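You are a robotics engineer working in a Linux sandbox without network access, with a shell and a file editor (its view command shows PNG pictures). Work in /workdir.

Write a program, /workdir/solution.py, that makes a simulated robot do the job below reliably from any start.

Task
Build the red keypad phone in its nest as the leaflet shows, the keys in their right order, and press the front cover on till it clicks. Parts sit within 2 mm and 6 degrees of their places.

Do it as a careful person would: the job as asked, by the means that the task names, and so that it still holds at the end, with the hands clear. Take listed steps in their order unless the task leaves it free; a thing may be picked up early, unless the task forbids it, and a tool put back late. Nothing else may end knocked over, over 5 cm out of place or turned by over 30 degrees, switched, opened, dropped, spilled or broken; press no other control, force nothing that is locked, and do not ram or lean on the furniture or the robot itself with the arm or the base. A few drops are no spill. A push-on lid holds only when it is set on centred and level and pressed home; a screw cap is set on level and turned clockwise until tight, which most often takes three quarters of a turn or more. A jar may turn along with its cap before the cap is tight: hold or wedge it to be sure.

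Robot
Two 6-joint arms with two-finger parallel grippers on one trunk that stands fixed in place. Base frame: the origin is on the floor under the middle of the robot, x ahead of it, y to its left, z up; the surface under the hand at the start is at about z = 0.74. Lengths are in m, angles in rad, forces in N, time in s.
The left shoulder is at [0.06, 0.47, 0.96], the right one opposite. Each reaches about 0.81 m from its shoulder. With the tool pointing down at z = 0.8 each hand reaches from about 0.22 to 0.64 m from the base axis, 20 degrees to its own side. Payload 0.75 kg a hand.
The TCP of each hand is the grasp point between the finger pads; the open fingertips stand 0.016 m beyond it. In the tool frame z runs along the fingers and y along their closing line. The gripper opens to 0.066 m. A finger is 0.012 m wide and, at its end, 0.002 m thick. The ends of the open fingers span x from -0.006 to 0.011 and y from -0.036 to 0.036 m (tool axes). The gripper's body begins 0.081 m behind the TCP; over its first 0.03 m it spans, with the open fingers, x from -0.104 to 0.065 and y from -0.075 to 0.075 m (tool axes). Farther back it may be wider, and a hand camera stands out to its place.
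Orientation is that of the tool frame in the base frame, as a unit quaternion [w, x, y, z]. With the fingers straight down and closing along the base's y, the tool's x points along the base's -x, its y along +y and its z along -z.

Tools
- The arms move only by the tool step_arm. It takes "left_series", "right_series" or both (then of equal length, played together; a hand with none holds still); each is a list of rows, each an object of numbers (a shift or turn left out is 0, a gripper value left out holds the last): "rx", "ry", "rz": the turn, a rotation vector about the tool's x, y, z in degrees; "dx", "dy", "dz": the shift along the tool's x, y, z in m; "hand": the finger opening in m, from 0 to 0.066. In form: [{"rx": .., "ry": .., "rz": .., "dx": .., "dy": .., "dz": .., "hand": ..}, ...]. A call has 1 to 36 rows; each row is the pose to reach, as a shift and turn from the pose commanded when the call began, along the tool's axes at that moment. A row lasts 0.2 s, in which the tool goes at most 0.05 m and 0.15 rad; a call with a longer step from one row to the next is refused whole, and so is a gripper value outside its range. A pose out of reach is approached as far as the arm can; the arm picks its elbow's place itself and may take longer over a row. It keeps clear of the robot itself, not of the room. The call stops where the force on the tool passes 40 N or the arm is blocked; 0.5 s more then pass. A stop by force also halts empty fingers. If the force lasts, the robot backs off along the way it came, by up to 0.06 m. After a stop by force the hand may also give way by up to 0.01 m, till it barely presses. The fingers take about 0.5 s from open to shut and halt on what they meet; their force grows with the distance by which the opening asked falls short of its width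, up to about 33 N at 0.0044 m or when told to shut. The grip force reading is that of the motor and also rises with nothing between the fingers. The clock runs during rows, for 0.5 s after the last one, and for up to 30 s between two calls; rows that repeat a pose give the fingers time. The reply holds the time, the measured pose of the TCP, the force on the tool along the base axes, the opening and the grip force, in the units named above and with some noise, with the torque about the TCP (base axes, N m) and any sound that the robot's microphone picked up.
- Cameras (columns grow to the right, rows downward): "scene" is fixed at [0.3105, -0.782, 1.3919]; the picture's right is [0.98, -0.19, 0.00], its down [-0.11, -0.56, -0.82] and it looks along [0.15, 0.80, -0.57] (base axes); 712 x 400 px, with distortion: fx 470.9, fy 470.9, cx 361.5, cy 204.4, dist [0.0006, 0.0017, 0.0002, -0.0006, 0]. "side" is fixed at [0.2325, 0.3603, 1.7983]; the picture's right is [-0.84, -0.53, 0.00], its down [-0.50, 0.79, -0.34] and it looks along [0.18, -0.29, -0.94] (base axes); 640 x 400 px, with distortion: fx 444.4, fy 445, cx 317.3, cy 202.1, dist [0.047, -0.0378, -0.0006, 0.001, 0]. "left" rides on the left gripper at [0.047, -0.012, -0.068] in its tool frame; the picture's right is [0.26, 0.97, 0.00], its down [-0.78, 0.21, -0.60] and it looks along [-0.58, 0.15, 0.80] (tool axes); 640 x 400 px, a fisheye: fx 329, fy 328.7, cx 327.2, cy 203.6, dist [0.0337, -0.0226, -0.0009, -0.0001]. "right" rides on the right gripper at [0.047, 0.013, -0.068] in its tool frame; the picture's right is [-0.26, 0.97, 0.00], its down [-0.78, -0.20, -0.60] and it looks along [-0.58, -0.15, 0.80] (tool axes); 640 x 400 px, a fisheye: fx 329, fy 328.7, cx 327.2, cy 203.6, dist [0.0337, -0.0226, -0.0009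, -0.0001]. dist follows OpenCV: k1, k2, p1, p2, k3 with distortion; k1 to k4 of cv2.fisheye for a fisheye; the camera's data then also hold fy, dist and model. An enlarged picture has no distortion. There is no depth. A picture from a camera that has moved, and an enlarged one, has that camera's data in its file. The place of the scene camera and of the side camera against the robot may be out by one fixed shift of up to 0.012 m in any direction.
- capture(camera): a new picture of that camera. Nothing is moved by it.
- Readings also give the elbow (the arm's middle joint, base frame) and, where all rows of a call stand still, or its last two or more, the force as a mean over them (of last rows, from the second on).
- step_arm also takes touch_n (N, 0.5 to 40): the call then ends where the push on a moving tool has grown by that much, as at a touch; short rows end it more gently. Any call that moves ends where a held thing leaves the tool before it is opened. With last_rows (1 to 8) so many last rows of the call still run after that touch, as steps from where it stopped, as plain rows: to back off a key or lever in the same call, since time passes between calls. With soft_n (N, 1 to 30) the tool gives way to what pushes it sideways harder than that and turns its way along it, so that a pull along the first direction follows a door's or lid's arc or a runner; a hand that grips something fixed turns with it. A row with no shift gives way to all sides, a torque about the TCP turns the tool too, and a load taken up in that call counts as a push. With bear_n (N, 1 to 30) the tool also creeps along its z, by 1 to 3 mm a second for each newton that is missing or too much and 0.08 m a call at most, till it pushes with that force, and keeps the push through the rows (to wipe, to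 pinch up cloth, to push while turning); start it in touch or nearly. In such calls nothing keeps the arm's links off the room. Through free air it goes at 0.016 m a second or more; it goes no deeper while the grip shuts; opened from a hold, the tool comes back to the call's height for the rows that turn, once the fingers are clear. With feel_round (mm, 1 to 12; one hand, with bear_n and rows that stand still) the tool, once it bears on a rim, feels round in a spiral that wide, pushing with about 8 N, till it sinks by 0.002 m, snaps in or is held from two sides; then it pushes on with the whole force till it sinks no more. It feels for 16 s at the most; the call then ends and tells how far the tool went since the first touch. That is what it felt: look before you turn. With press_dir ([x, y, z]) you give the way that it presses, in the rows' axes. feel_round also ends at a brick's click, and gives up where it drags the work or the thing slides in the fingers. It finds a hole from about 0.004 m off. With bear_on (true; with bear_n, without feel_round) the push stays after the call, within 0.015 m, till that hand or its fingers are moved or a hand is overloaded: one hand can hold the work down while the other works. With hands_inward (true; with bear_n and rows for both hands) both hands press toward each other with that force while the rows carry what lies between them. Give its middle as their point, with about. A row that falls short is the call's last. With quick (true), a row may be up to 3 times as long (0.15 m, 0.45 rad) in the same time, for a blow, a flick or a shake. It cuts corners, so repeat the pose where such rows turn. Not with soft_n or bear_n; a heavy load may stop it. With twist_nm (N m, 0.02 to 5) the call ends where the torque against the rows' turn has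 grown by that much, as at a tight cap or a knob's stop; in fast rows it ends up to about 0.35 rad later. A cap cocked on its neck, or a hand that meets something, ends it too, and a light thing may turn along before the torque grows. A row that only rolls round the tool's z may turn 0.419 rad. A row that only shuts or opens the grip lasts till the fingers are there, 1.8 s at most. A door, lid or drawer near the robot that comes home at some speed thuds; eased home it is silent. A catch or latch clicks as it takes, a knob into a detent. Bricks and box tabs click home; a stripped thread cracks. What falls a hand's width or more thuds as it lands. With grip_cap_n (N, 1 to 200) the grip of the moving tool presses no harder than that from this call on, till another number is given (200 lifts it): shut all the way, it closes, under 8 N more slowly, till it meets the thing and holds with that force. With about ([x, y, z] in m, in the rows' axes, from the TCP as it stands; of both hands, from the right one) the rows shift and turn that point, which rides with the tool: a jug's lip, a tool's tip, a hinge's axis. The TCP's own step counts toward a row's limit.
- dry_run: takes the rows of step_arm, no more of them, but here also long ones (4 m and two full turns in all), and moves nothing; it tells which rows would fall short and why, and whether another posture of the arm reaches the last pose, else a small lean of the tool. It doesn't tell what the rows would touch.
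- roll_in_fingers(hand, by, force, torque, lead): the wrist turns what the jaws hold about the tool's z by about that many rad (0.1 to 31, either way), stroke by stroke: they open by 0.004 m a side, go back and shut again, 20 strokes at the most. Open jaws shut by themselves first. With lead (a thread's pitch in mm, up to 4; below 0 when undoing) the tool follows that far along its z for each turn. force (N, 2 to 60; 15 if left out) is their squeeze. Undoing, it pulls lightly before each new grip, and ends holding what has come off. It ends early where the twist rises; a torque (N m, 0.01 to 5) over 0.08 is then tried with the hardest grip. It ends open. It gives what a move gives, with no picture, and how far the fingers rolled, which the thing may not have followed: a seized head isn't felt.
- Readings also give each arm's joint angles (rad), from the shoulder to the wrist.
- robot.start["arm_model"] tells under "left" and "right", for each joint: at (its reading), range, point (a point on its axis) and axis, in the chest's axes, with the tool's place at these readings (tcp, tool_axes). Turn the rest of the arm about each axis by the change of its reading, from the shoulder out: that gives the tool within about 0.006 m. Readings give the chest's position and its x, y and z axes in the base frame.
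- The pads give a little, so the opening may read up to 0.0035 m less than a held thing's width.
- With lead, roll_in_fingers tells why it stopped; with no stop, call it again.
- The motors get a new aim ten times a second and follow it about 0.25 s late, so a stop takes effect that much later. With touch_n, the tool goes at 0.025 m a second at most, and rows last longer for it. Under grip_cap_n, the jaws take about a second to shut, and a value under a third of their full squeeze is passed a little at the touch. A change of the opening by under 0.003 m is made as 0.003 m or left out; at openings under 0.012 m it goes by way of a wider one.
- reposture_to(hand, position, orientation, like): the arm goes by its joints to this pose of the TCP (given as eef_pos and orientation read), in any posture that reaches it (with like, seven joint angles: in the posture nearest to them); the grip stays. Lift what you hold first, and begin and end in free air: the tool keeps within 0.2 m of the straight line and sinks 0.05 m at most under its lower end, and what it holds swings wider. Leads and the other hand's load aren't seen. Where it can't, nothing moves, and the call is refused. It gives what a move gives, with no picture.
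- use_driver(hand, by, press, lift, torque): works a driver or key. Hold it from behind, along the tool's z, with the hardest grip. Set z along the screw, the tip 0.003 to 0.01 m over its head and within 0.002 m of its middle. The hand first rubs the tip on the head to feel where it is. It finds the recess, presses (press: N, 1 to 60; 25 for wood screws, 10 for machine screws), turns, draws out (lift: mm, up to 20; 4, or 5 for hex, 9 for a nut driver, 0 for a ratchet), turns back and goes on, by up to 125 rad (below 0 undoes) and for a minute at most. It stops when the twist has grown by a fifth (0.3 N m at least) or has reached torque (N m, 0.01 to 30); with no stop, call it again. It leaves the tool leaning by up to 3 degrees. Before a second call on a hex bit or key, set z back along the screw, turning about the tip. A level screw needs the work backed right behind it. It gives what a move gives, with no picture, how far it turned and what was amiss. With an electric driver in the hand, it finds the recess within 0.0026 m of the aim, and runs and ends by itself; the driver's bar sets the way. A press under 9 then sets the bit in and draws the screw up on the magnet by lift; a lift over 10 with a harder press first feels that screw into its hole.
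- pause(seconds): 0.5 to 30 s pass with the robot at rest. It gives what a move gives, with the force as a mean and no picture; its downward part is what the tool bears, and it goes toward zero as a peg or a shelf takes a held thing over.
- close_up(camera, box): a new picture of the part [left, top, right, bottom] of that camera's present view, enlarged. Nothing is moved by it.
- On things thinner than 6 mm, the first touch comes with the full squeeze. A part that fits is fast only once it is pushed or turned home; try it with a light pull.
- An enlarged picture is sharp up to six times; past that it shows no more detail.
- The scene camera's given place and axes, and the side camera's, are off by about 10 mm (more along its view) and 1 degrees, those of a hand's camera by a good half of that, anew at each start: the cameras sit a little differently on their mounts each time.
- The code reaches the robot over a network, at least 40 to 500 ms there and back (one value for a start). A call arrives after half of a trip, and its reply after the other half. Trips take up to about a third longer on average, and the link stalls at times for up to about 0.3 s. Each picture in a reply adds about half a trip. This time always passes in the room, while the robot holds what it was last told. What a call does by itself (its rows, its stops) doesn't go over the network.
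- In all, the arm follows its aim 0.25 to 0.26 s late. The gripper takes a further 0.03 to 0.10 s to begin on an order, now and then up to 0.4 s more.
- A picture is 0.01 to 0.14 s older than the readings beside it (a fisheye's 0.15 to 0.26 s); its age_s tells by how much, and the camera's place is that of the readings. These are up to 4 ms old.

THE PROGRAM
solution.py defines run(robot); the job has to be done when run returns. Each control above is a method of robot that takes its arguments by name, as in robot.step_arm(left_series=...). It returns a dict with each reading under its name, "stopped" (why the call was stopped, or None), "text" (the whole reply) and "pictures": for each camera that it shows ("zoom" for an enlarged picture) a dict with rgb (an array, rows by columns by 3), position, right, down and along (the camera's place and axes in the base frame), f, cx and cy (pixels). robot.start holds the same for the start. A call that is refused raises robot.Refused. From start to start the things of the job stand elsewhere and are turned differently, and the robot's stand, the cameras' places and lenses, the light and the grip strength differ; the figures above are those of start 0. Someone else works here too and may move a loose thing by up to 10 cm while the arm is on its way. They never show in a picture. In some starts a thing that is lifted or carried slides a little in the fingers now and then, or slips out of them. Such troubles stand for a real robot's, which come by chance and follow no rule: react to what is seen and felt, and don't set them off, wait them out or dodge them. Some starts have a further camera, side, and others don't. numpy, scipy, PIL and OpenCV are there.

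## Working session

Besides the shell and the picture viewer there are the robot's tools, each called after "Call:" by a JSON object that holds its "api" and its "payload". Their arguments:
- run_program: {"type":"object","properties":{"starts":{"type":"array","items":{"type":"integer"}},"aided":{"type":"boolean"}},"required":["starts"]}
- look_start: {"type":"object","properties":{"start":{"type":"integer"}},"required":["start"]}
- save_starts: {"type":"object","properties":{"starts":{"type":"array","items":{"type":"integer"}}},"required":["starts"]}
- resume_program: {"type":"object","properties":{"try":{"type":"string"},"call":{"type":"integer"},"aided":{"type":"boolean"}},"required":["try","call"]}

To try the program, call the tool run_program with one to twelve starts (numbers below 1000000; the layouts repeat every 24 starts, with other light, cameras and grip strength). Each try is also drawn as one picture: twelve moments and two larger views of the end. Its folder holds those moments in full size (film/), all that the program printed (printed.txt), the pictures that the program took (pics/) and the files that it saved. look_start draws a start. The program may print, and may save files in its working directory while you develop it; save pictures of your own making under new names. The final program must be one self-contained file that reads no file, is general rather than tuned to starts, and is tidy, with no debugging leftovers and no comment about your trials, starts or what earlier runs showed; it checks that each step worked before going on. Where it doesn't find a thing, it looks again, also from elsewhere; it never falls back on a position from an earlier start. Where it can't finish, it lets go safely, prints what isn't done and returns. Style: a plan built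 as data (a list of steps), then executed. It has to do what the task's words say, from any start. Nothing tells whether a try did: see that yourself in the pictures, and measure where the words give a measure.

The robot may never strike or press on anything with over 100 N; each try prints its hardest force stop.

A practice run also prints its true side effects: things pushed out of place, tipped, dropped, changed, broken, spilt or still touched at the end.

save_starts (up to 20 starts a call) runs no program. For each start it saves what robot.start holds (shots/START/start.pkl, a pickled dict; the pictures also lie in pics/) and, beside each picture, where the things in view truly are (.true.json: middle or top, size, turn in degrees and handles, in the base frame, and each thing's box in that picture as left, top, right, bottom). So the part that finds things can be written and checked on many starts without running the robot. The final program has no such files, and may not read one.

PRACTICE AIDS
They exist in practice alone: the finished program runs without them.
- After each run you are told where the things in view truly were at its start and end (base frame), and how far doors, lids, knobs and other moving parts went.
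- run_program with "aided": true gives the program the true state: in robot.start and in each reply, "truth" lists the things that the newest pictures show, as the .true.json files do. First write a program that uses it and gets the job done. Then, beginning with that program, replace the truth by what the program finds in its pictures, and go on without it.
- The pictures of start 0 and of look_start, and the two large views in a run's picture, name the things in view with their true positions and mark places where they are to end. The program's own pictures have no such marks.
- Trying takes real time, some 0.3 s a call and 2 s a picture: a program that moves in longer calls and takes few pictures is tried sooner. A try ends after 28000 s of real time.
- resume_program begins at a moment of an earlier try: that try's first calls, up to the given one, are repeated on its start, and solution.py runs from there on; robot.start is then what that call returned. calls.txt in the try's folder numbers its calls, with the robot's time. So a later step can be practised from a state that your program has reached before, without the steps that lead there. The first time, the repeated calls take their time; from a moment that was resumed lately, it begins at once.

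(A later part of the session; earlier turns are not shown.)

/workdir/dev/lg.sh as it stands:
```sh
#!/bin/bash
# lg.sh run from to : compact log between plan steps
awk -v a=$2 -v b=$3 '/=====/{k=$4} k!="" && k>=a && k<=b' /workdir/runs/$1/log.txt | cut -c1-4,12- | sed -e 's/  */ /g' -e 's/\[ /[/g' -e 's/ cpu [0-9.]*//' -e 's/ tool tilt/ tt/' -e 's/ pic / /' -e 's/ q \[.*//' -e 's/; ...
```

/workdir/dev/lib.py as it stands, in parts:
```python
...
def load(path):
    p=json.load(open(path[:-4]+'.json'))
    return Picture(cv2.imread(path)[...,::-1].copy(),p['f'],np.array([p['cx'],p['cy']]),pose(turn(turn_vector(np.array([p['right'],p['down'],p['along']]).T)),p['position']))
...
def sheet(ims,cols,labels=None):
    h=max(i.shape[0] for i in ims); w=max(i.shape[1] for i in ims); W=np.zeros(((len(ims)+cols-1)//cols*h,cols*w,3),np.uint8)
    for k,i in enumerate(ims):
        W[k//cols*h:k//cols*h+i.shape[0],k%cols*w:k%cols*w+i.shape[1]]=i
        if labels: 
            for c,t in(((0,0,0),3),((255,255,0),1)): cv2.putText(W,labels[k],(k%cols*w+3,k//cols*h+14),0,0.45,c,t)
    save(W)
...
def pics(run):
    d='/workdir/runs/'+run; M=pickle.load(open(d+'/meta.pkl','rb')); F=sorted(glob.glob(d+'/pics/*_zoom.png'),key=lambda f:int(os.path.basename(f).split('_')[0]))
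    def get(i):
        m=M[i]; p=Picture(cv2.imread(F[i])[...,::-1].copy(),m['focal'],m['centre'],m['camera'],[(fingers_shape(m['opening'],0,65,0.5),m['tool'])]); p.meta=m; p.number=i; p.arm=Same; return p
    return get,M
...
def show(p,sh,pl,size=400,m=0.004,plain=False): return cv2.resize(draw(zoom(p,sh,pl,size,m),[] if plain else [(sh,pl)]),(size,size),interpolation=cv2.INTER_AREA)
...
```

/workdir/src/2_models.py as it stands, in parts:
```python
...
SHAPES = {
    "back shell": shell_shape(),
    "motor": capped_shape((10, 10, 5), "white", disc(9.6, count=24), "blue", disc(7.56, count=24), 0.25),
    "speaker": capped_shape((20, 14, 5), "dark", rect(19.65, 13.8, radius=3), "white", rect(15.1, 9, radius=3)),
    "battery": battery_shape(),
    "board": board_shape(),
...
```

Call:
{"api": "run_program", "payload": {"starts": [0,2,3,4,12,21,23], "aided": true}}

```text
start 0: the program ran to its end; ended at 1506 s after 868 calls; force stops 0; side effects: none; picture: runs/026_start0/film.png
truly, at the start (base frame, m): red back shell middle [0.371, 0.086, 0.746], turned 10.0 degrees; white battery middle [0.564, 0.243, 0.743], turned -117.0 degrees; ringer speaker middle [0.49, 0.282, 0.753], turned -90.0 degrees; keypad board middle [0.591, 0.426, 0.748], turned -82.0 degrees; small display middle [0.632, -0.037, 0.753], turned -75.0 degrees; earpiece middle [0.49, 0.382, 0.753], turned -90.0 degrees; key frame middle [0.439, -0.035, 0.741], turned -70.0 degrees; call key row middle [0.611, -0.109, 0.752], turned -104.0 degrees; key row one to three middle [0.407, -0.105, 0.743], turned -115.0 degrees; key row four to six middle [0.652, -0.168, 0.743], turned -87.0 degrees; key row seven to nine middle [0.467, -0.126, 0.754], turned -92.0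 degrees; star key row middle [0.493, -0.11, 0.752], turned -86.0 degrees; red front cover middle [0.631, -0.313, 0.744], turned -146.0 degrees
truly, at the end (base frame, m): red back shell middle [0.537, 0.078, 0.756], turned -90.0 degrees; white battery middle [0.564, 0.243, 0.743], turned -117.0 degrees; ringer speaker middle [0.49, 0.282, 0.753], turned -90.0 degrees; keypad board middle [0.535, 0.077, 0.759], turned -90.0 degrees; small display middle [0.632, -0.037, 0.753], turned -75.0 degrees; earpiece middle [0.49, 0.382, 0.753], turned -90.0 degrees; key frame middle [0.439, -0.035, 0.741], turned -70.0 degrees; call key row middle [0.611, -0.109, 0.752], turned -104.0 degrees; key row one to three middle [0.407, -0.105, 0.743], turned -115.0 degrees; key row four to six middle [0.652, -0.168, 0.743], turned -87.0 degrees; key row seven to nine middle [0.467, -0.126, 0.754], turned -92.0 degrees; star key row middle [0.493, -0.11, 0.752], turned -86.0 degrees; red front cover middle [0.224, -0.155, 0.744], turned -179.0 degrees; stubby screwdriver middle [0.33, -0.758, 0.756], turned -86.0 degrees; jaw screw middle [0.42, -0.745, 0.755], turned -90.0 degrees; jaw screw middle [0.42, -0.781, 0.755], turned -90.0 degrees
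Stopped: the front cover is not to be found. Not done: key frame, call row, front cover, front cover.

start 2: the program ran to its end; ended at 1623 s after 988 calls; force stops 1, the hardest at 40 N; side effects: none; picture: runs/026_start2/film.png
truly, at the start (base frame, m): red back shell middle [0.353, 0.219, 0.746], turned -13.0 degrees; white battery middle [0.547, 0.154, 0.743], turned -126.0 degrees; ringer speaker middle [0.49, 0.232, 0.753], turned -90.0 degrees; vibration motor middle [0.49, 0.282, 0.753], turned -90.0 degrees; keypad board middle [0.697, 0.319, 0.747], turned -83.0 degrees; small display middle [0.627, -0.07, 0.751], turned -91.0 degrees; earpiece middle [0.491, 0.337, 0.753], turned -88.0 degrees; key frame middle [0.537, -0.108, 0.75], turned -92.0 degrees; call key row middle [0.701, -0.149, 0.743], turned -89.0 degrees; key row one to three middle [0.393, -0.069, 0.743], turned -121.0 degrees; key row four to six middle [0.557, -0.252, 0.743], turned -108.0 degrees; key row seven to nine middle [0.672, -0.1, 0.743], turned -81.0 degrees; star key row middle [0.416, -0.169, 0.743], turned -80.0 degrees; red front cover middle [0.632, -0.3, 0.744], turned 166.0 degrees
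truly, at the end (base frame, m): red back shell middle [0.537, 0.028, 0.756], turned -90.0 degrees; white battery middle [0.547, 0.154, 0.743], turned -126.0 degrees; ringer speaker middle [0.49, 0.232, 0.753], turned -90.0 degrees; vibration motor middle [0.49, 0.282, 0.753], turned -90.0 degrees; keypad board middle [0.536, 0.028, 0.759], turned -90.0 degrees; small display middle [0.627, -0.07, 0.751], turned -91.0 degrees; earpiece middle [0.491, 0.337, 0.753], turned -88.0 degrees; key frame middle [0.509, 0.028, 0.76], turned -90.0 degrees; call key row middle [0.534, 0.027, 0.762], turned -91.0 degrees; key row one to three middle [0.393, -0.069, 0.743], turned -121.0 degrees; key row four to six middle [0.557, -0.252, 0.743], turned -108.0 degrees; key row seven to nine middle [0.672, -0.1, 0.743], turned -81.0 degrees; star key row middle [0.416, -0.169, 0.743], turned -80.0 degrees; red front cover middle [0.535, 0.028, 0.76], turned -90.0 degrees; stubby screwdriver middle [0.33, -0.808, 0.756], turned -86.0 degrees
Stopped: the front cover is not to be found. Not done: front cover, front cover.

start 3: the program ran to its end; ended at 927 s after 469 calls; force stops 1, the hardest at 40 N; side effects: none; picture: runs/026_start3/film.png
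truly, at the start (base frame, m): red back shell middle [0.388, 0.155, 0.746], turned 104.0 degrees; white battery middle [0.651, 0.26, 0.743], turned -79.0 degrees; ringer speaker middle [0.49, 0.232, 0.753], turned -90.0 degrees; vibration motor middle [0.49, 0.282, 0.753], turned -90.0 degrees; keypad board middle [0.661, 0.346, 0.75], turned -113.0 degrees; small display middle [0.616, -0.112, 0.749], turned -99.0 degrees; earpiece middle [0.49, 0.333, 0.753], turned -90.0 degrees; key frame middle [0.487, -0.098, 0.75], turned -70.0 degrees; call key row middle [0.581, -0.234, 0.743], turned -82.0 degrees; key row one to three middle [0.379, -0.082, 0.743], turned -121.0 degrees; key row four to six middle [0.614, -0.212, 0.743], turned -85.0 degrees; key row seven to nine middle [0.573, -0.159, 0.752], turned -85.0 degrees; star key row middle [0.44, -0.168, 0.743], turned -84.0 degrees; red front cover middle [0.713, -0.339, 0.744], turned -139.0 degrees
truly, at the end (base frame, m): red back shell middle [0.537, 0.027, 0.756], turned -90.0 degrees; white battery middle [0.651, 0.26, 0.743], turned -79.0 degrees; ringer speaker middle [0.49, 0.232, 0.753], turned -90.0 degrees; vibration motor middle [0.49, 0.282, 0.753], turned -90.0 degrees; keypad board middle [0.535, 0.027, 0.759], turned -90.0 degrees; small display middle [0.616, -0.112, 0.749], turned -99.0 degrees; earpiece middle [0.49, 0.333, 0.753], turned -90.0 degrees; key frame middle [0.507, 0.027, 0.76], turned -90.0 degrees; call key row middle [0.532, 0.027, 0.762], turned -90.0 degrees; key row one to three middle [0.379, -0.082, 0.743], turned -121.0 degrees; key row four to six middle [0.614, -0.212, 0.743], turned -85.0 degrees; key row seven to nine middle [0.573, -0.159, 0.752], turned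 -85.0 degrees; star key row middle [0.44, -0.168, 0.743], turned -84.0 degrees; red front cover middle [0.535, 0.027, 0.76], turned -90.0 degrees; stubby screwdriver middle [0.33, -0.807, 0.756], turned -86.0 degrees; jaw screw middle [0.42, -0.795, 0.755], turned -90.0 degrees

start 4: the program ran to its end; ended at 1413 s after 781 calls; force stops 1, the hardest at 40 N; side effects: none; picture: runs/026_start4/film.png
truly, at the start (base frame, m): red back shell middle [0.597, 0.196, 0.746], turned 12.0 degrees; white battery middle [0.577, 0.325, 0.748], turned -101.0 degrees; ringer speaker middle [0.49, 0.282, 0.753], turned -90.0 degrees; keypad board middle [0.664, 0.41, 0.749], turned -72.0 degrees; small display middle [0.609, -0.034, 0.748], turned -90.0 degrees; key frame middle [0.472, -0.02, 0.747], turned -83.0 degrees; call key row middle [0.576, -0.186, 0.743], turned -63.0 degrees; key row one to three middle [0.403, -0.035, 0.743], turned -104.0 degrees; key row four to six middle [0.682, -0.133, 0.743], turned -102.0 degrees; key row seven to nine middle [0.604, -0.11, 0.752], turned -100.0 degrees; star key row middle [0.441, -0.15, 0.743], turned -117.0 degrees; red front cover middle [0.461, -0.256, 0.744], turned 50.0 degrees; jaw screw middle [0.42, -0.745, 0.755], turned -90.0 degrees; stubby screwdriver middle [0.33, -0.757, 0.756], turned -86.0 degrees; jaw screw middle [0.42, -0.781, 0.755], turned -90.0 degrees; blue holder jaw middle [0.525, -0.768, 0.748], turned 180.0 degrees
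truly, at the end (base frame, m): red back shell middle [0.537, 0.078, 0.756], turned -90.0 degrees; white battery middle [0.577, 0.325, 0.748], turned -101.0 degrees; ringer speaker middle [0.49, 0.282, 0.753], turned -90.0 degrees; keypad board middle [0.536, 0.077, 0.759], turned -90.0 degrees; small display middle [0.609, -0.034, 0.748], turned -90.0 degrees; key frame middle [0.509, 0.078, 0.76], turned -90.0 degrees; call key row middle [0.534, 0.078, 0.762], turned -90.0 degrees; key row one to three middle [0.403, -0.035, 0.743], turned -104.0 degrees; key row four to six middle [0.682, -0.133, 0.743], turned -102.0 degrees; key row seven to nine middle [0.604, -0.11, 0.752], turned -100.0 degrees; star key row middle [0.441, -0.15, 0.743], turned -117.0 degrees; red front cover middle [0.535, 0.078, 0.76], turned -89.0 degrees; stubby screwdriver middle [0.33, -0.757, 0.756], turned -86.0 degrees; blue holder jaw middle [0.525, -0.768, 0.748], turned 180.0 degrees

start 12: the program ran to its end; ended at 1222 s after 727 calls; force stops 1, the hardest at 40 N; side effects: none; picture: runs/026_start12/film.png
truly, at the start (base frame, m): red back shell middle [0.336, 0.014, 0.746], turned 118.0 degrees; white battery middle [0.629, 0.184, 0.743], turned -95.0 degrees; ringer speaker middle [0.49, 0.232, 0.753], turned -90.0 degrees; vibration motor middle [0.49, 0.282, 0.753], turned -90.0 degrees; keypad board middle [0.622, 0.383, 0.741], turned -88.0 degrees; small display middle [0.607, -0.097, 0.747], turned -83.0 degrees; earpiece middle [0.49, 0.333, 0.753], turned -90.0 degrees; key frame middle [0.528, -0.088, 0.752], turned -75.0 degrees; call key row middle [0.612, -0.227, 0.743], turned -90.0 degrees; key row one to three middle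 [0.404, -0.148, 0.743], turned -108.0 degrees; key row four to six middle [0.681, -0.205, 0.743], turned -95.0 degrees; key row seven to nine middle [0.466, -0.07, 0.743], turned -100.0 degrees; star key row middle [0.425, -0.088, 0.743], turned -94.0 degrees; red front cover middle [0.544, -0.314, 0.744], turned 169.0 degrees
truly, at the end (base frame, m): red back shell middle [0.537, 0.028, 0.756], turned -90.0 degrees; white battery middle [0.629, 0.184, 0.743], turned -95.0 degrees; ringer speaker middle [0.49, 0.232, 0.753], turned -90.0 degrees; keypad board middle [0.535, 0.028, 0.759], turned -90.0 degrees; small display middle [0.607, -0.097, 0.747], turned -83.0 degrees; earpiece middle [0.49, 0.333, 0.753], turned -90.0 degrees; key frame middle [0.508, 0.028, 0.76], turned -90.0 degrees; call key row middle [0.533, 0.028, 0.762], turned -90.0 degrees; key row one to three middle [0.404, -0.148, 0.743], turned -108.0 degrees; key row four to six middle [0.681, -0.205, 0.743], turned -95.0 degrees; key row seven to nine middle [0.466, -0.07, 0.743], turned -100.0 degrees; star key row middle [0.425, -0.088, 0.743], turned -94.0 degrees; red front cover middle [0.535, 0.028, 0.76], turned -90.0 degrees; stubby screwdriver middle [0.33, -0.807, 0.756], turned -86.0 degrees
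Stopped: the front cover is not to be found. Not done: front cover, front cover.

start 21: the program ran to its end; ended at 785 s after 501 calls; force stops 1, the hardest at 40 N; side effects: none; picture: runs/026_start21/film.png
truly, at the start (base frame, m): red back shell middle [0.344, 0.062, 0.746], turned 108.0 degrees; white battery middle [0.464, 0.146, 0.743], turned -104.0 degrees; ringer speaker middle [0.49, 0.232, 0.753], turned -90.0 degrees; vibration motor middle [0.49, 0.282, 0.753], turned -90.0 degrees; keypad board middle [0.542, 0.388, 0.741], turned -96.0 degrees; small display middle [0.632, -0.08, 0.753], turned -117.0 degrees; earpiece middle [0.49, 0.332, 0.753], turned -90.0 degrees; key frame middle [0.526, -0.11, 0.749], turned -92.0 degrees; call key row middle [0.534, -0.235, 0.743], turned -65.0 degrees; key row one to three middle [0.427, -0.133, 0.743], turned -112.0 degrees; key row four to six middle [0.626, -0.234, 0.743], turned -105.0 degrees; key row seven to nine middle [0.64, -0.173, 0.754], turned -89.0 degrees; star key row middle [0.568, -0.175, 0.754], turned -99.0 degrees; red front cover middle [0.733, -0.259, 0.744], turned 17.0 degrees
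truly, at the end (base frame, m): red back shell middle [0.537, 0.027, 0.756], turned -90.0 degrees; white battery middle [0.464, 0.146, 0.743], turned -104.0 degrees; ringer speaker middle [0.49, 0.232, 0.753], turned -90.0 degrees; vibration motor middle [0.49, 0.282, 0.753], turned -90.0 degrees; keypad board middle [0.535, 0.027, 0.759], turned -90.0 degrees; small display middle [0.632, -0.08, 0.753], turned -117.0 degrees; earpiece middle [0.49, 0.332, 0.753], turned -90.0 degrees; key frame middle [0.508, 0.027, 0.76], turned -90.0 degrees; call key row middle [0.533, 0.027, 0.762], turned -90.0 degrees; key row one to three middle [0.427, -0.133, 0.743], turned -112.0 degrees; key row four to six middle [0.626, -0.234, 0.743], turned -105.0 degrees; key row seven to nine middle [0.64, -0.173, 0.754], turned -89.0 degrees; star key row middle [0.568, -0.175, 0.754], turned -99.0 degrees; red front cover middle [0.535, 0.027, 0.76], turned -90.0 degrees; stubby screwdriver middle [0.33, -0.808, 0.756], turned -86.0 degrees; jaw screw middle [0.42, -0.795, 0.755], turned -90.0 degrees

start 23: the program ran to its end; ended at 1647 s after 974 calls; force stops 1, the hardest at 40 N; side effects: none; picture: runs/026_start23/film.png
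truly, at the start (base frame, m): red back shell middle [0.387, 0.126, 0.746], turned -43.0 degrees; white battery middle [0.586, 0.141, 0.743], turned -72.0 degrees; ringer speaker middle [0.49, 0.232, 0.753], turned -90.0 degrees; vibration motor middle [0.49, 0.282, 0.753], turned -90.0 degrees; keypad board middle [0.564, 0.394, 0.741], turned -95.0 degrees; small display middle [0.629, -0.088, 0.753], turned -75.0 degrees; earpiece middle [0.495, 0.339, 0.751], turned -61.0 degrees; key frame middle [0.517, -0.094, 0.752], turned -76.0 degrees; call key row middle [0.612, -0.162, 0.753], turned -83.0 degrees; key row one to three middle [0.421, -0.165, 0.743], turned -106.0 degrees; key row four to six middle [0.691, -0.201, 0.743], turned -121.0 degrees; key row seven to nine middle [0.652, -0.194, 0.752], turned -86.0 degrees; star key row middle [0.473, -0.177, 0.754], turned -78.0 degrees; red front cover middle [0.52, -0.244, 0.744], turned -92.0 degrees
truly, at the end (base frame, m): red back shell middle [0.537, 0.028, 0.756], turned -90.0 degrees; white battery middle [0.586, 0.141, 0.743], turned -72.0 degrees; ringer speaker middle [0.49, 0.232, 0.753], turned -90.0 degrees; vibration motor middle [0.49, 0.282, 0.753], turned -90.0 degrees; keypad board middle [0.535, 0.027, 0.759], turned -90.0 degrees; small display middle [0.629, -0.088, 0.753], turned -75.0 degrees; earpiece middle [0.495, 0.339, 0.751], turned -61.0 degrees; key frame middle [0.508, 0.027, 0.76], turned -90.0 degrees; call key row middle [0.533, 0.027, 0.762], turned -90.0 degrees; key row one to three middle [0.421, -0.165, 0.743], turned -106.0 degrees; key row four to six middle [0.691, -0.201, 0.743], turned -121.0 degrees; key row seven to nine middle [0.652, -0.194, 0.752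], turned -86.0 degrees; star key row middle [0.473, -0.177, 0.754], turned -78.0 degrees; red front cover middle [0.535, 0.028, 0.76], turned -90.0 degrees; stubby screwdriver middle [0.33, -0.807, 0.756], turned -86.0 degrees; jaw screw middle [0.42, -0.795, 0.755], turned -90.0 degrees
Stopped: the front cover is not to be found. Not done: front cover, front cover.
```

```bash
cd /workdir/dev; ./lg.sh 026_start3 0 9 | cut -c1-260; grep -i click ../runs/026_start3/calls.log | head -3
```

```text
 133 ===== 0 back shell (resume at call 133)
 140 inspect back shell True 43 [394.0 153.9 741.5|y103.4 t0.3] 0.7 T[388 155 740|y104 t0]
 140 plan l>seat c2.7 w56 o66 lean30 tip[-0. -27. 2.5] tt 30 [538.4 25.4 752.1|y-90.3 t0.1]
 143 see 44 [393.8 154.2 741.7|y103.5 t0.3] 0.8 d (0.2 0.0 0.2|0.2 -0.0 0.1) T[388 155 740|y104 t0]
 145 settle n 1 miss [-0.4 0.5 -0.4 0.2 0.4 0.2]
 147 land short 0.7 miss [-1.6 0.7 -0.7 0.1 -0.1 0.4]
 148 grip 0.0 -> 55.4 F 12.5
 151 see 45 [393.0 150.5 768.6|y104.8 t0.5] 0.7 d (-0.7 1.1 0.0|-0.1 0.2 1.4) T[387 151 767|y105 t0]
 151 as held l>seat c0.7 w56 o66 lean30 tip[0. -29. 3.3] tt 30 [538.4 25.4 752.1|y-90.3 t0.1] room 5.9
 156 see 46 [537.6 25.0 760.4|y-90.5 t2.4] 0.8 d (0.1 -0.1 -1.4|-2.2 0.3 -0.2) T[536 27 755|y-90 t2]
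 156 phone 46 (0.1 -0.0 0.3|-0.1 -0.1 0.0) 0.8 0.0 part off (0.2 -0.8 7.8|-2.3 0.5 -0.2) T[536 27 755|y-90 t2]
 157 settle n 0 miss [1.2 0.2 0.7 -0.1 -0.3 0.2]
 159 see 47 [536.9 24.5 756.8|y-90.4 t0.4] 0.8 d (-0.0 0.0 0.0|-0.0 0.0 -0.0) T[535 27 754|y-90 t0]
 159 phone 47 (0.1 0.2 0.2|-0.2 -0.1 -0.0) 0.8 0.0 part off (0.8 -1.7 4.4|-0.1 -0.2 -0.0) T[535 27 754|y-90 t0]
 168 settle n 9 miss [0.1 -0.6 0.6 -0.1 -0. -0.2]
 177 inspect back shell True 49 [538.2 25.7 752.0|y-90.4 t0.2] 0.6 off (-0.2 -0.1 -0.1|-0.3 0.2 -0.1) ps 0.8 0.0 T[537 28 750|y-90 t0]
 177 SEATED back shell
 177 ===== 1 board (resume at call 177)
 183 inspect board False 51 [666.3 344.2 750.1|y-113.8 t7.1] 0.8 T[718 356 740|y-117 t0]
 192 look_round board 1
 198 inspect board True 56 [722.5 354.2 741.0|y-117.2 t0.1] 0.7 T[718 356 740|y-117 t0]
 198 plan lL>seat c10.7 w46 o49 lean35 tip[0. 14.5 4.1] tt 35 [538.4 25.4 759.2|y-90.3 t0.1]
 201 see 57 [722.4 354.0 741.1|y-117.4 t0.2] 0.7 d (0.1 -0.0 0.0|0.2 -0.2 -0.1) T[718 356 740|y-117 t0]
 208 settle n 5 miss [-0.4 -0. -1.2 -0. 0.2 0. ]
 209 land short 0.6 miss [0.3 0.3 -0.6 -0.1 -0.3 0.2]
 210 grip 0.0 -> 45.2 F 10.9
 213 see 58 [721.1 355.3 768.5|y-117.3 t0.1] 0.8 d (-0.0 0.2 -0.1|0.3 0.0 -0.1) T[716 357 767|y-117 t0]
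 213 as held l>seat c2.5 w46 o66 lean34 tip[-0. 14. 4.6] tt 34 [538.4 25.4 759.2|y-90.3 t0.1] room 8.7
 219 see 59 [538.0 25.0 770.7|y-90.4 t0.3] 0.8 d (-0.0 -0.0 -0.0|0.1 -0.2 0.0) T[535 27 767|y-90 t0]
 219 phone 59 (-0.1 0.1 0.7|-0.2 -0.2 -0.0) 0.7 0.7 part off (0.6 -0.4 10.6|0.4 0.1 -0.1) T[535 27 767|y-90 t0]
 221 settle n 1 miss [0.1 1. -0. 0.3 0. 0.1]
 223 see 60 [538.8 24.9 765.3|y-90.5 t0.5] 0.8 d (0.0 -0.0 -0.0|0.0 0.0 -0.0) T[535 27 762|y-90 t0]
 223 phone 60 (-0.3 -0.1 0.6|-0.2 -0.3 -0.1) 0.7 0.7 part off (0.8 0.5 5.3|0.2 -0.1 -0.1) T[535 27 762|y-90 t0]
 230 settle n 7 miss [-0.1 -0. -0.4 -0. -0.2 -0.1]
 239 inspect board True 62 [538.5 25.3 759.4|y-90.1 t0.4] 0.7 off (0.0 0.1 0.2|-0.2 0.5 0.2) ps 0.5 0.4 T[535 28 757|y-90 t0]
 239 SEATED board
 239 ===== 2 key frame (resume at call 239)
 246 inspect key frame True 64 [489.4 -99.7 751.1|y-70.4 t15.8] 0.6 T[487 -98 740|y-70 t16]
 246 plan r>seat c18.8 w49 o59 lean-35 tip[-0. -11.2 0.7] tt 35 [511.4 25.6 760.4|y-90.3 t0.1]
 249 see 65 [488.5 -100.3 750.4|y-70.4 t16.2] 0.6 d (0.3 -1.2 -0.4|0.4 -0.2 0.1) T[487 -98 740|y-70 t16]
 251 settle n 1 miss [0.6 0.6 1.3 0.1 -0.1 -0.1]
 252 settle n 0 miss [0.3 0.7 0. 0.1 -0.1 0.2]
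 253 grip 0.0 -> 48.2 F 11.7
 256 see 66 [487.2 -99.4 780.6|y-70.8 t15.5] 0.8 d (0.0 0.4 0.3|-0.4 -0.3 -0.3) T[485 -97 770|y-71 t16]
 256 as held r>seat c10.8 w49 o66 lean-35 tip[0.1 -11. -0.3] tt 35 [511.4 25.6 760.4|y-90.3 t0.1] room 1.0
 260 phone 67 (-0.1 -0.6 0.1|0.1 0.2 0.2) 0.3 0.4 part off (1.7 -0.6 7.4|-0.5 -0.4 -0.4) T[507 26 765|y-90 t1]
 264 settle n 3 miss [0.1 -0.6 0.8 -0.3 -0.1 -0. ]
 266 see 68 [510.4 26.2 764.2|y-89.9 t0.4] 0.7 d (0.0 -0.2 0.0|-0.2 -0.0 0.0) T[508 28 762|y-90 t0]
 266 phone 68 (0.0 0.0 0.0|0.0 0.0 0.0) 0.3 0.4 part off (-0.5 -0.9 3.8|-0.4 0.4 0.4) T[508 28 762|y-90 t0]
 268 settle n 2 miss [-0.2 0.4 0.5 -0.1 -0.1 0.1]
 270 phone 69 (0.0 0.0 0.0|0.0 0.0 0.0) 0.3 0.4 part off (0.1 0.3 4.5|-0.1 0.1 -0.1) T[509 27 763|y-90 t0]
 274 settle n 4 miss [0.3 0.4 0.8 -0. -0.2 -0.1]
 284 inspect key frame True 71 [510.8 25.5 760.4|y-90.3 t0.5] 0.6 off (0.0 -0.5 -0.0|-0.5 0.3 -0.0) ps 0.5 0.6 T[507 28 758|y-90 t0]
 284 SEATED key frame
 284 ===== 3 call row (resume at call 284)
 291 inspect call row True 73 [583.4 -235.9 742.9|y-82.8 t1.2] 0.8 T[581 -234 740|y-82 t0]
 291 plan r>seat c9.4 w9 o19 lean40 tip[11.4 0. 4.9] tt 40 [536.4 25.4 760.6|y-90.3 t1.7]
 294 see 74 [583.7 -235.5 743.1|y-82.7 t1.1] 0.9 d (-0.3 0.3 0.2|0.1 0.1 0.0) T[581 -234 740|y-82 t0]
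 295 settle n 0 miss [-0.7 0.7 -0.4 0.3 0. 0.2]
 299 settle n 3 miss [1. -0.3 0.6 0.1 0. -0.1]
 300 grip 0.0 -> 7.9 F 21.0
 303 see 75 [582.4 -236.4 772.1|y-83.5 t0.2] 0.9 d (-0.2 0.3 0.1|1.3 0.5 -0.8) T[580 -235 769|y-83 t1]
 303 as held r>seat c7.3 w9 o66 lean39 tip[11. -0.1 4.5] tt 39 [536.5 25.4 760.7|y-90.3 t3.0] room 1.8
 307 see 76 [536.7 25.1 770.9|y-90.1 t3.2] 0.8 d (0.0 -0.0 0.2|0.2 -0.1 0.2) T[533 27 768|y-90 t3]
 307 phone 76 (-0.2 -0.3 0.7|-0.1 -0.4 0.3) 0.6 0.8 part off (0.6 0.7 9.6|3.3 -0.0 -0.2) T[533 27 768|y-90 t3]
 308 settle n 0 miss [0.4 0.5 -0.9 0. 0. 0. ]
 310 see 77 [535.9 25.8 766.0|y-90.0 t0.0] 0.8 d (-0.1 -0.3 -0.2|-3.0 0.4 0.0) T[533 27 763|y-90 t2]
 310 phone 77 (-0.5 -0.3 0.4|-0.3 -0.2 0.4) 0.6 0.8 part off (0.2 -0.1 5.1|0.2 0.3 -0.1) T[533 27 763|y-90 t2]
 312 settle n 2 miss [0.1 0.3 0.5 0.1 0.1 0.2]
 314 phone 78 (-0.8 -0.1 0.4|-0.2 -0.1 0.5) 0.6 0.8 part off (0.4 -0.1 3.5|2.9 -0.2 -0.3) T[533 28 761|y-90 t5]
 323 settle n 9 miss [-0.1 0.3 -0.8 -0.1 -0.1 0.2]
 333 inspect call row True 80 [536.5 25.2 760.4|y-90.5 t2.9] 0.7 off (0.2 0.1 -0.0|2.9 0.3 -0.2) ps 0.6 0.7 T[533 28 758|y-90 t0]
 333 SEATED call row
 333 ===== 4 front cover (resume at call 333)
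 340 inspect front cover True 82 [715.4 -340.2 742.8|y-139.2 t0.3] 0.5 T[713 -339 740|y-139 t0]
 340 plan r~>top c12.6 w10 o20 lean25 tip[0. -57. 4.1] tt 15 [289.4 -29.6 747.4|y150.0 t10.2]
 343 see 83 [715.5 -341.0 742.7|y-139.2 t0.2] 0.5 d (0.4 0.6 -0.1|-0.0 0.1 -0.1) T[713 -339 740|y-139 t0]
 345 settle n 1 miss [-0.5 -0. -0.9 0. 0.1 0.1]
 351 settle n 5 miss [0.4 0.1 0.3 0.1 -0.1 -0.1]
 352 grip 0.0 -> 9.2 F 16.4
 355 see 84 [715.3 -341.9 774.6|y-139.4 t0.1] 0.6 d (0.4 0.2 1.1|-0.1 0.3 -0.4) T[714 -340 771|y-139 t0]
 355 as held r>top c10.3 w10 o66 lean25 tip[0. -57.3 3. ] tt 15 [289.4 -29.6 747.4|y150.0 t10.2] room 6.4
 359 settle n 0 miss [-0.3 -2.3 -0.9 -0.4 0.3 -0.1]
 361 land short -1.9 miss [0.7 -2.6 1.9 0.4 -0. -0.4]
 371 inspect front cover True 86 [289.5 -29.4 740.9|y151.4 t0.3] 0.6 T[286 -27 740|y152 t0]
 371 plan l>seat c2.8 w56 o66 lean35 tip[-0. -13.5 4.9] tt 35 [538.4 25.4 757.8|y-90.3 t0.1]
 375 see 87 [289.0 -28.8 742.6|y151.3 t0.3] 0.5 d (0.7 -0.2 1.7|0.0 0.1 -0.1) T[286 -27 740|y152 t0]
 377 settle n 1 miss [-0.8 0.6 -0.4 0.1 0.5 -0.1]
 382 settle n 4 miss [-0.5 -0.5 -0.1 0.2 0.3 -0.1]
 383 grip 0.0 -> 55.1 F 13.6
 386 see 88 [288.6 -27.8 771.2|y151.5 t1.2] 0.6 d (-0.0 0.3 0.6|0.5 0.7 0.2) T[286 -26 768|y152 t0]
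 386 as held l>seat c0.9 w56 o66 lean34 tip[-0.1 -14.2 4.5] tt 34 [538.4 25.4 757.8|y-90.3 t0.1] room 4.5
 392 see 89 [537.7 25.3 765.2|y-90.1 t4.7] 0.6 d (-0.0 -0.4 -1.7|-4.6 0.1 0.1) T[535 27 757|y-90 t5]
 392 phone 89 (-0.0 -0.1 0.3|0.2 -0.5 0.1) 0.7 0.0 part off (0.3 -0.4 6.9|-4.9 0.4 0.1) T[535 27 757|y-90 t5]
 393 settle n 0 miss [0.3 -0.5 1. 0.1 -0.2 -0. ]
 395 phone 90 (-0.2 -0.4 0.2|0.3 -0.8 -0.1) 0.6 0.0 part off (-0.1 -0.2 3.3|-0.3 0.2 0.1) T[534 28 758|y-90 t1]
 404 settle n 9 miss [0.1 -0.2 0.4 0. -0.2 -0.1]
 413 inspect front cover True 92 [538.8 25.8 759.0|y-90.7 t1.7] 0.4 off (-0.4 0.4 1.1|-0.6 -1.5 -0.4) ps 0.7 0.0 T[535 28 757|y-91 t0]
 413 plan l>seat c2.8 w56 o66 lean30 tip[-0. -40.5 4.5] tt 30 [538.4 25.4 757.8|y-90.3 t0.1]
 416 see 93 [538.0 25.8 759.5|y-91.1 t0.6] 0.7 d (0.0 -0.8 0.4|0.1 1.9 -0.3) T[535 28 757|y-91 t0]
 417 settle n 0 miss [0.7 -0.6 -1.8 0.2 -0.1 -0.1]
 421 settle n 3 miss [-0.1 0.7 -0.3 0.1 -0.1 -0. ]
 422 grip 0.0 -> 55.1 F 11.8
 425 see 94 [537.8 26.1 790.0|y-90.7 t0.1] 0.7 d (-0.2 0.3 0.4|0.7 -0.4 0.2) T[534 28 788|y-90 t0]
 425 as held l>seat c0.6 w56 o66 lean29 tip[0.2 -40. 5.8] tt 29 [538.4 25.4 757.8|y-90.3 t0.1] room 6.6
 429 see 95 [539.0 24.7 768.7|y-90.0 t0.6] 0.7 d (0.1 0.1 -0.4|-0.0 1.0 -0.0) T[535 27 766|y-90 t0]
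 429 phone 95 (-0.2 -0.4 0.2|0.7 -0.5 0.1) 0.8 0.0 part off (1.1 1.2 10.5|-0.5 1.2 0.2) T[535 27 766|y-90 t0]
 430 settle n 0 miss [0.3 -0.7 0.3 -0.3 -0.2 -0. ]
 432 phone 96 (-0.1 -0.7 0.0|0.7 -0.8 -0.1) 0.7 0.0 part off (-1.1 -0.1 3.9|-0.3 0.5 0.2) T[534 29 759|y-90 t1]
 436 settle n 4 miss [-0.6 -0.2 0.8 0.1 -0. -0. ]
 445 inspect front cover True 98 [538.6 26.3 759.7|y-90.2 t2.6] 0.3 off (-0.8 0.2 1.8|-0.3 -2.4 0.1) ps 0.7 0.0 T[534 28 757|y-90 t0]
 445 TROUBLE in advance Trouble the front cover could not be seated 98
 445 SKIP the front cover could not be seated
 445 ===== 5 front cover (resume at call 445)
 449 grip 0.0 -> 0.0 F 23.8
 450 settle n 0 miss [0.3 0.4 -0.7 0. 0.2 0. ]
 452 land short 1.0 miss [-0.2 1. -1. -0.2 0. 0.2]
 453 push 8 F [13.6, -11.7, 10.8] sunk [0.7 -1.1 0.6 -0.1 -0.1 -0.2] clicks 0
 454 !! step_arm None {'heard': 'snap'}
 454 push 14 F [12.8, -10.7, 14.9] sunk [1.1 -1.9 1. -0. -0.4 -0.3] clicks 0
 455 push 20 F [10.3, -8.6, 20.0] sunk [1.3 -2.1 1.1 0.1 -0.4 -0.4] clicks 0
 456 push 26 F [10.8, -8.8, 25.4] sunk [1.4 -2.2 1.2 0.2 -0.6 -0.4] clicks 0
 457 !! step_arm stopped in row 3 (left hand): the force on the tool passed its limit at 40 N (the readings are from after the stop)
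 457 TROUBLE in push Stopped the left arm stopped: stopped in row 3 (left hand): the force on the tool passed its limit at 40 N (the readings are from after the stop)
 458 push 0.0 F [-8.5, 9.7, 1.5] sunk [0.2 -2.7 -0.5 -0.1 -0.2 -0.1] clicks 0
 460 SKIP the front cover does not click
 467 inspect front cover True 101 [539.1 25.5 756.7|y-90.2 t0.2] 0.5 off (-0.1 0.7 -1.1|-0.2 0.1 0.1) ps 0.7 0.0 T[535 27 756|y-90 t0]
 469 END
```

```bash
cd /workdir/dev; cat > sm.sh <<'EOF'
#!/bin/bash
# sm.sh run from to : plan, inspect and trouble lines only
./lg.sh $1 ${2:-0} ${3:-99} | grep -E 'plan|inspect|TROUBLE|SKIP|!!|push|STRUCK|look_round|survey|Error|END' | sed -e 's/ tt .*//' -e 's/\[[0-9. -]*|y[0-9.-]* \(t[0-9.]*\)\] /\1 /' -e 's/inspect /i /' -e 's/stopped in row.*//' -e 's/ sunk \[\([^ ]* [^ ]* [^ ]*\).*/ sunk \1/' -e 's/back shell/shell/;s/front cover/cover/;s/key frame/frame/' | cut -c1-150
EOF
chmod +x sm.sh; for s in 0 2 4; do echo == $s; ./sm.sh 026_start$s | grep -v 'i cover False\|push \(2\|3\|4\|0\)'; done
```

```text
== 0
 142 i shell True 43 t0.2 0.7 T[371 86 740|y10 t0]
 142 plan l>seat c2.3 w56 o66 lean20 tip[0. 0. 1.7]
 180 i shell True 49 t0.2 0.6 off (-0.1 0.1 -0.0|0.0 -0.1 -0.2) ps 0.7 0.0 T[537 77 750|y-90 t0]
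 186 i board True 51 t14.9 0.7 T[591 426 740|y-82 t15]
 186 plan lL>seat c10.5 w38 o45 lean25 tip[-16.8 27. 3.3]
 234 i board True 57 t0.4 0.7 off (0.5 0.1 0.0|-0.0 0.5 -0.0) ps 0.5 0.4 T[535 77 757|y-90 t0]
 241 i frame True 59 t0.1 0.7 T[439 -35 740|y-70 t0]
 241 TROUBLE in best_move Trouble no hand can take the frame where it lies 59
 241 SKIP no hand can take the frame where it lies
 247 i cover True 61 t0.5 0.5 T[631 -313 740|y-146 t0]
 247 plan r>top c9.8 w56 o66 lean30 tip[0. 0. 4.5]
 280 i cover True 65 t0.2 0.6 T[287 -99 740|y-180 t0]
 280 plan l>seat c1.7 w56 o66 lean15 tip[-0. -27. 1.3]
 284 TROUBLE in sight Lost the cover is not where it should be 66
 302 look_round cover 1
 395 survey 101 missing ['battery']
 485 survey 130 missing []
 491 i cover True 132 t0.4 0.4 T[224 -155 740|y-179 t0]
 491 plan r>top c11.6 w56 o66 lean0 tip[0. 0. 5.8]
 492 !! step_arm None {'right hand out of reach, approached as far as the arm can': "row 22 (row 22: the arm would meet the robot's body; short by 0.0
 492 TROUBLE in pick Stopped the right arm stopped: out of reach 132
 510 look_round cover 1
 587 survey 162 missing []
 593 i cover True 164 t0.0 0.5 T[224 -155 740|y-179 t0]
 593 TROUBLE in advance Trouble the cover could not be seated 164
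 593 SKIP the cover could not be seated
 597 SKIP the cover is not where it should be
 612 look_round cover 0
 694 survey 197 missing ['battery']
 780 survey 225 missing []
 854 survey 249 missing []
 868 END
== 2
 152 i shell True 47 t0.2 0.7 T[353 219 740|y-13 t0]
 152 plan l>seat c2.4 w56 o66 lean35 tip[0. 0. 2.9]
 186 i shell True 53 t0.1 0.6 off (-0.0 -0.0 0.1|-0.0 0.1 0.2) ps 0.7 0.0 T[537 27 750|y-90 t0]
 192 i board True 55 t5.2 0.7 T[697 319 740|y-83 t5]
 192 plan l>seat c4.9 w50 o60 lean25 tip[-0. -37.4 -0.1]
 223 i board True 61 t0.5 0.6 off (0.2 0.0 -0.0|-0.0 0.5 0.3) ps 0.5 0.4 T[535 27 757|y-90 t0]
 230 i frame True 63 t20.4 0.6 T[537 -108 740|y-92 t20]
 230 plan r>seat c20.8 w49 o53 lean25 tip[-0. -22. 2.1]
 240 TROUBLE in move_as_held Trouble the frame cannot be put down as it is held 65
 256 i frame True 67 t0.3 0.7 T[323 -23 740|y28 t0]
 256 plan r>seat c12.1 w49 o59 lean40 tip[0. 2.4 3.2]
 301 i frame True 73 t0.2 0.7 off (0.2 -0.1 -0.2|-0.1 0.2 -0.8) ps 0.5 0.5 T[508 27 758|y-90 t0]
 308 i call row True 75 t1.3 0.8 T[701 -149 740|y-89 t0]
 308 plan r~>top c24.3 w41 o55 lean-43 tip[-0. 0.3 3.4]
 335 i call row True 79 t0.2 0.7 T[385 88 740|y-32 t0]
 335 plan l>seat c2.9 w41 o51 lean30 tip[0. 0.4 4.2]
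 365 i call row True 85 t1.5 0.7 off (0.0 -0.1 0.0|-1.4 -0.4 0.3) ps 0.5 0.6 T[533 27 758|y-90 t0]
 372 i cover True 87 t1.3 0.5 T[632 -300 740|y166 t0]
 372 plan r>top c10.1 w56 o66 lean25 tip[-0. 0. 4.1]
 398 i cover True 91 t0.6 0.6 T[292 -151 740|y179 t0]
 398 plan l>seat c2.4 w56 o66 lean35 tip[0. 0. 4.9]
 451 look_round cover 1
 536 survey 129 missing ['cover']
 616 survey 155 missing ['cover']
 697 survey 181 missing ['cover']
 697 TROUBLE in advance Trouble the cover is not to be found 181
 697 SKIP the cover is not to be found
 709 !! step_arm None {'heard': 'snap'}
 709 push 8 F [9.5, -8.7, 11.2] sunk 0.6 -0.3 1.6
 710 push 14 F [11.1, -11.1, 15.8] sunk 1. -0.7 1.9
 713 !! step_arm 
 713 TROUBLE in push Stopped the left arm stopped: 
 716 SKIP the cover does not click
 732 look_round cover 1
 820 survey 216 missing ['cover']
 903 survey 243 missing ['cover']
 986 survey 270 missing ['cover']
 988 END
== 4
 150 i shell True 46 t0.9 0.6 T[597 196 740|y12 t0]
 150 plan l>top c7.8 w56 o66 lean20 tip[0. 0. 2.9]
 175 i shell True 50 t0.5 0.7 T[321 31 740|y150 t0]
 175 plan l>seat c1.3 w56 o66 lean20 tip[0. 0. 1.7]
 206 i shell True 56 t0.1 0.5 off (-0.0 -0.0 -0.6|0.2 0.1 -0.5) ps 0.7 0.0 T[537 78 750|y-90 t0]
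 212 i board True 58 t8.2 0.7 T[664 410 740|y-72 t8]
 212 plan l>seat c3.4 w50 o60 lean20 tip[0. 0. -0.5]
 244 i board True 64 t0.6 0.6 off (0.1 -0.2 0.0|-0.3 0.6 0.4) ps 0.4 0.4 T[535 78 757|y-90 t0]
 250 i frame True 66 t9.8 0.5 T[472 -20 740|y-83 t10]
 250 plan l>seat c4.3 w49 o59 lean20 tip[0. 0. -0.5]
 291 i frame True 72 t0.3 0.7 off (-0.0 0.2 -0.2|-0.1 0.4 -0.6) ps 0.4 0.5 T[508 78 758|y-90 t0]
 298 i call row True 74 t0.6 0.7 T[576 -186 740|y-63 t0]
 298 plan r>top c8.0 w41 o51 lean-15 tip[0. 0. 3.]
 326 i call row True 78 t1.3 0.7 T[253 68 740|y29 t0]
 326 plan l>seat c1.3 w41 o51 lean20 tip[0. 0. 3.4]
 380 i call row True 86 t0.9 0.7 off (-0.0 0.0 -0.0|1.0 0.0 0.8) ps 0.5 0.6 T[532 78 758|y-89 t0]
 387 i cover True 88 t0.6 0.5 T[461 -256 740|y50 t0]
 387 plan r>top c7.2 w56 o66 lean0 tip[0. 0. 2.]
 414 i cover True 92 t0.4 0.6 T[281 -132 740|y180 t0]
 414 plan l>seat c1.6 w56 o66 lean25 tip[0. 0. 2.1]
 455 look_round cover 1
 461 i cover True 103 t2.1 0.4 off (-0.1 0.5 0.5|0.1 -2.0 -0.0) ps 0.7 0.0 T[535 78 757|y-90 t0]
 461 plan l>seat c1.6 w56 o66 lean15 tip[-0. -27. 3.3]
 510 look_round cover 1
 601 survey 142 missing ['cover']
 682 survey 168 missing ['cover']
 753 survey 191 missing ['cover']
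 753 TROUBLE in advance Trouble the cover is not to be found 191
 753 SKIP the cover is not to be found
 765 push 8 F [3.0, -3.0, 12.0] sunk 0.2 -0.8 1.3
 766 !! step_arm None {'heard': 'snap'}
 766 push 14 F [8.5, -7.2, 13.6] sunk 0.1 -0.8 2.1
 769 !! step_arm 
 769 TROUBLE in push Stopped the left arm stopped: 
 772 SKIP the cover does not click
 779 i cover True 194 t2.9 0.3 off (-0.8 0.0 -0.2|0.9 -2.7 1.1) ps 0.7 0.0 T[535 78 756|y-89 t0]
 781 END
```

```bash
cd /workdir/dev; for s in 12 21 23; do echo == $s; ./sm.sh 026_start$s | grep -v 'i cover False\|push \(2\|3\|4\|0\)\|i .* True [0-9]* t[0-9.]* [0-9.]* T'; done
```

```text
== 12
 143 plan l>seat c3.6 w56 o66 lean30 tip[-0. -27. 2.5]
 181 i shell True 50 t0.2 0.7 off (-0.4 -0.0 -0.0|-0.1 -0.2 -0.3) ps 0.8 0.0 T[537 28 750|y-90 t0]
 187 plan lL>seat c12.9 w46 o49 lean30 tip[0. 14.4 3.7]
 218 i board True 58 t0.3 0.7 off (0.2 -0.2 0.3|-0.2 0.2 -0.2) ps 0.6 0.5 T[535 28 757|y-90 t0]
 225 plan r>seat c6.7 w49 o59 lean35 tip[-0. -23.2 0.7]
 262 i frame True 66 t0.3 0.7 off (0.3 0.5 -0.1|0.1 -0.3 -0.2) ps 0.5 0.6 T[508 28 758|y-91 t0]
 269 plan r>seat c8.6 w9 o19 lean40 tip[11.4 0. 4.9]
 356 i call row True 76 t2.8 0.8 off (0.0 -0.0 -0.0|2.8 0.3 0.1) ps 0.5 0.7 T[532 27 758|y-91 t0]
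 363 plan r>top c9.4 w56 o66 lean20 tip[0. 0. 3.7]
 390 plan l>seat c2.8 w56 o66 lean30 tip[-0. -27. 4.5]
 421 i cover True 88 t2.5 0.4 off (-0.7 0.2 1.3|1.2 -2.2 2.3) ps 0.7 0.0 T[535 28 757|y-88 t1]
 421 plan l>seat c3.0 w56 o66 lean25 tip[-0. -54. 4.1]
 454 i cover True 94 t2.2 0.4 off (-0.7 0.0 0.7|0.8 -2.1 0.4) ps 0.6 0.0 T[535 27 757|y-89 t0]
 454 TROUBLE in advance Trouble the cover could not be seated 94
 454 SKIP the cover could not be seated
 463 push 8 F [10.7, -10.3, 12.3] sunk 0.7 -1.2 0.5
 464 push 14 F [3.8, -2.0, 18.3] sunk 1.3 -2.1 0.9
 465 !! step_arm None {'heard': 'snap'}
 468 !! step_arm 
 468 TROUBLE in push Stopped the left arm stopped: 
 471 SKIP the cover does not click
 488 look_round cover 1
 574 survey 128 missing ['cover']
 656 survey 155 missing ['cover']
 725 survey 177 missing ['cover']
 727 END
== 21
 149 plan l>seat c2.5 w56 o66 lean30 tip[-0. -13.5 2.5]
 180 i shell True 52 t0.4 0.6 off (-0.2 0.0 -0.0|-0.0 -0.2 -0.5) ps 0.8 0.0 T[537 27 750|y-90 t0]
 186 plan lL>seat c10.4 w38 o45 lean35 tip[-16.5 27. 4.1]
 194 !! step_arm 
 194 TROUBLE in pick Stopped the left arm stopped: 
 205 plan lL>seat c14.4 w38 o45 lean35 tip[-16.5 27. 4.1]
 253 i board True 64 t0.4 0.6 off (0.4 0.2 0.0|-0.1 0.5 0.2) ps 0.5 0.4 T[535 28 757|y-90 t0]
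 260 plan r>seat c17.5 w49 o56 lean40 tip[-0. -21.6 3.2]
 301 i frame True 72 t0.1 0.6 off (0.2 -0.5 -0.1|-0.1 0.1 -0.3) ps 0.5 0.6 T[507 27 758|y-90 t0]
 308 plan r>seat c8.6 w9 o19 lean40 tip[11.4 0. 4.9]
 391 i call row True 82 t1.8 0.6 off (-0.1 -0.1 -0.0|-1.7 -0.6 -0.4) ps 0.5 0.7 T[533 26 758|y-91 t0]
 398 plan r~>top c14.7 w10 o25 lean34 tip[0. -57. 4.8]
 426 plan l>seat c2.5 w56 o66 lean30 tip[-0. -13.5 4.5]
 459 i cover True 94 t1.0 0.4 off (0.0 0.3 0.4|0.6 0.9 -0.3) ps 0.7 0.0 T[535 27 757|y-91 t0]
 468 push 8 F [12.1, -12.7, 11.6] sunk 0.9 -0.8 1.2
 469 !! step_arm None {'heard': 'snap'}
 469 push 14 F [7.7, -7.8, 13.5] sunk 1.8 -1.6 1.8
 472 !! step_arm 
 472 TROUBLE in push Stopped the left arm stopped: 
 475 SKIP the cover does not click
 492 look_round cover 1
 499 i cover True 102 t0.3 0.4 off (-0.0 0.4 -0.3|-0.3 0.1 0.1) ps 0.6 0.0 T[535 27 756|y-90 t0]
 501 END
== 23
 152 plan l>seat c2.7 w56 o66 lean35 tip[-0. -13.5 2.9]
 187 i shell True 53 t0.2 0.6 off (0.0 0.1 -0.2|0.0 0.1 -0.4) ps 0.7 0.0 T[537 28 750|y-90 t0]
 193 plan lL>seat c11.0 w38 o45 lean35 tip[-16.5 27. 4.1]
 222 i board True 61 t0.7 0.7 off (0.1 -0.2 0.1|-0.1 0.6 0.1) ps 0.4 0.6 T[535 28 757|y-90 t0]
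 229 plan r>seat c6.7 w49 o59 lean35 tip[-0. -23.2 0.7]
 267 i frame True 69 t0.2 0.6 off (0.0 0.2 -0.2|0.1 0.0 -0.3) ps 0.5 0.5 T[508 28 758|y-90 t0]
 275 plan r>seat c13.4 w41 o51 lean40 tip[0. 1.6 5.7]
 310 i call row True 77 t4.0 0.8 off (-0.1 0.2 -0.3|3.8 0.4 0.0) ps 0.5 0.7 T[532 28 758|y-90 t0]
 317 plan r>seat c6.0 w56 o66 lean35 tip[-0. -54. 4.9]
 354 i cover True 86 t3.1 0.3 off (-0.5 0.1 1.4|1.5 -2.8 0.8) ps 0.5 0.8 T[536 27 757|y-89 t0]
 354 plan l>seat c2.7 w56 o66 lean35 tip[-0. -13.5 4.9]
 424 look_round cover 1
 515 survey 127 missing ['cover']
 598 survey 154 missing ['cover']
 681 survey 181 missing ['cover']
 681 TROUBLE in advance Trouble the cover is not to be found 181
 681 SKIP the cover is not to be found
 689 push 8 F [4.5, -4.0, 11.1] sunk 1. -0.6 0.8
 690 !! step_arm None {'heard': 'snap'}
 690 push 14 F [10.3, -8.9, 15.5] sunk 1.2 -1. 1.6
 693 !! step_arm 
 693 TROUBLE in push Stopped the left arm stopped: 
 696 SKIP the cover does not click
 712 look_round cover 1
 803 survey 217 missing ['cover']
 889 survey 245 missing ['cover']
 972 survey 272 missing ['cover']
 974 END
```

```bash
cd /workdir/dev; export OMP_NUM_THREADS=1 OPENBLAS_NUM_THREADS=1; cat > c1.py <<'EOF'
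from lib import *
ims=[];lab=[]
sh=SHAPES['front cover']
for run,ks in (('026_start3',(97,98,100,101)),('026_start21',(101,102))):
    get,M=pics(run); SEEN=pickle.load(open('/workdir/runs/%s/seen.pkl'%run,'rb'))
    for k in ks:
        c=[s[2] for s in SEEN if s[0] in(k,k+1) and s[1]=='front cover'][0]
        p=get(k); ims.append(show(p,sh,c,600,0.002,plain=True)); lab.append(run[4:]+' %d'%k)
sheet(ims,3,lab)
EOF
python c1.py
```

```text
(no output)
```

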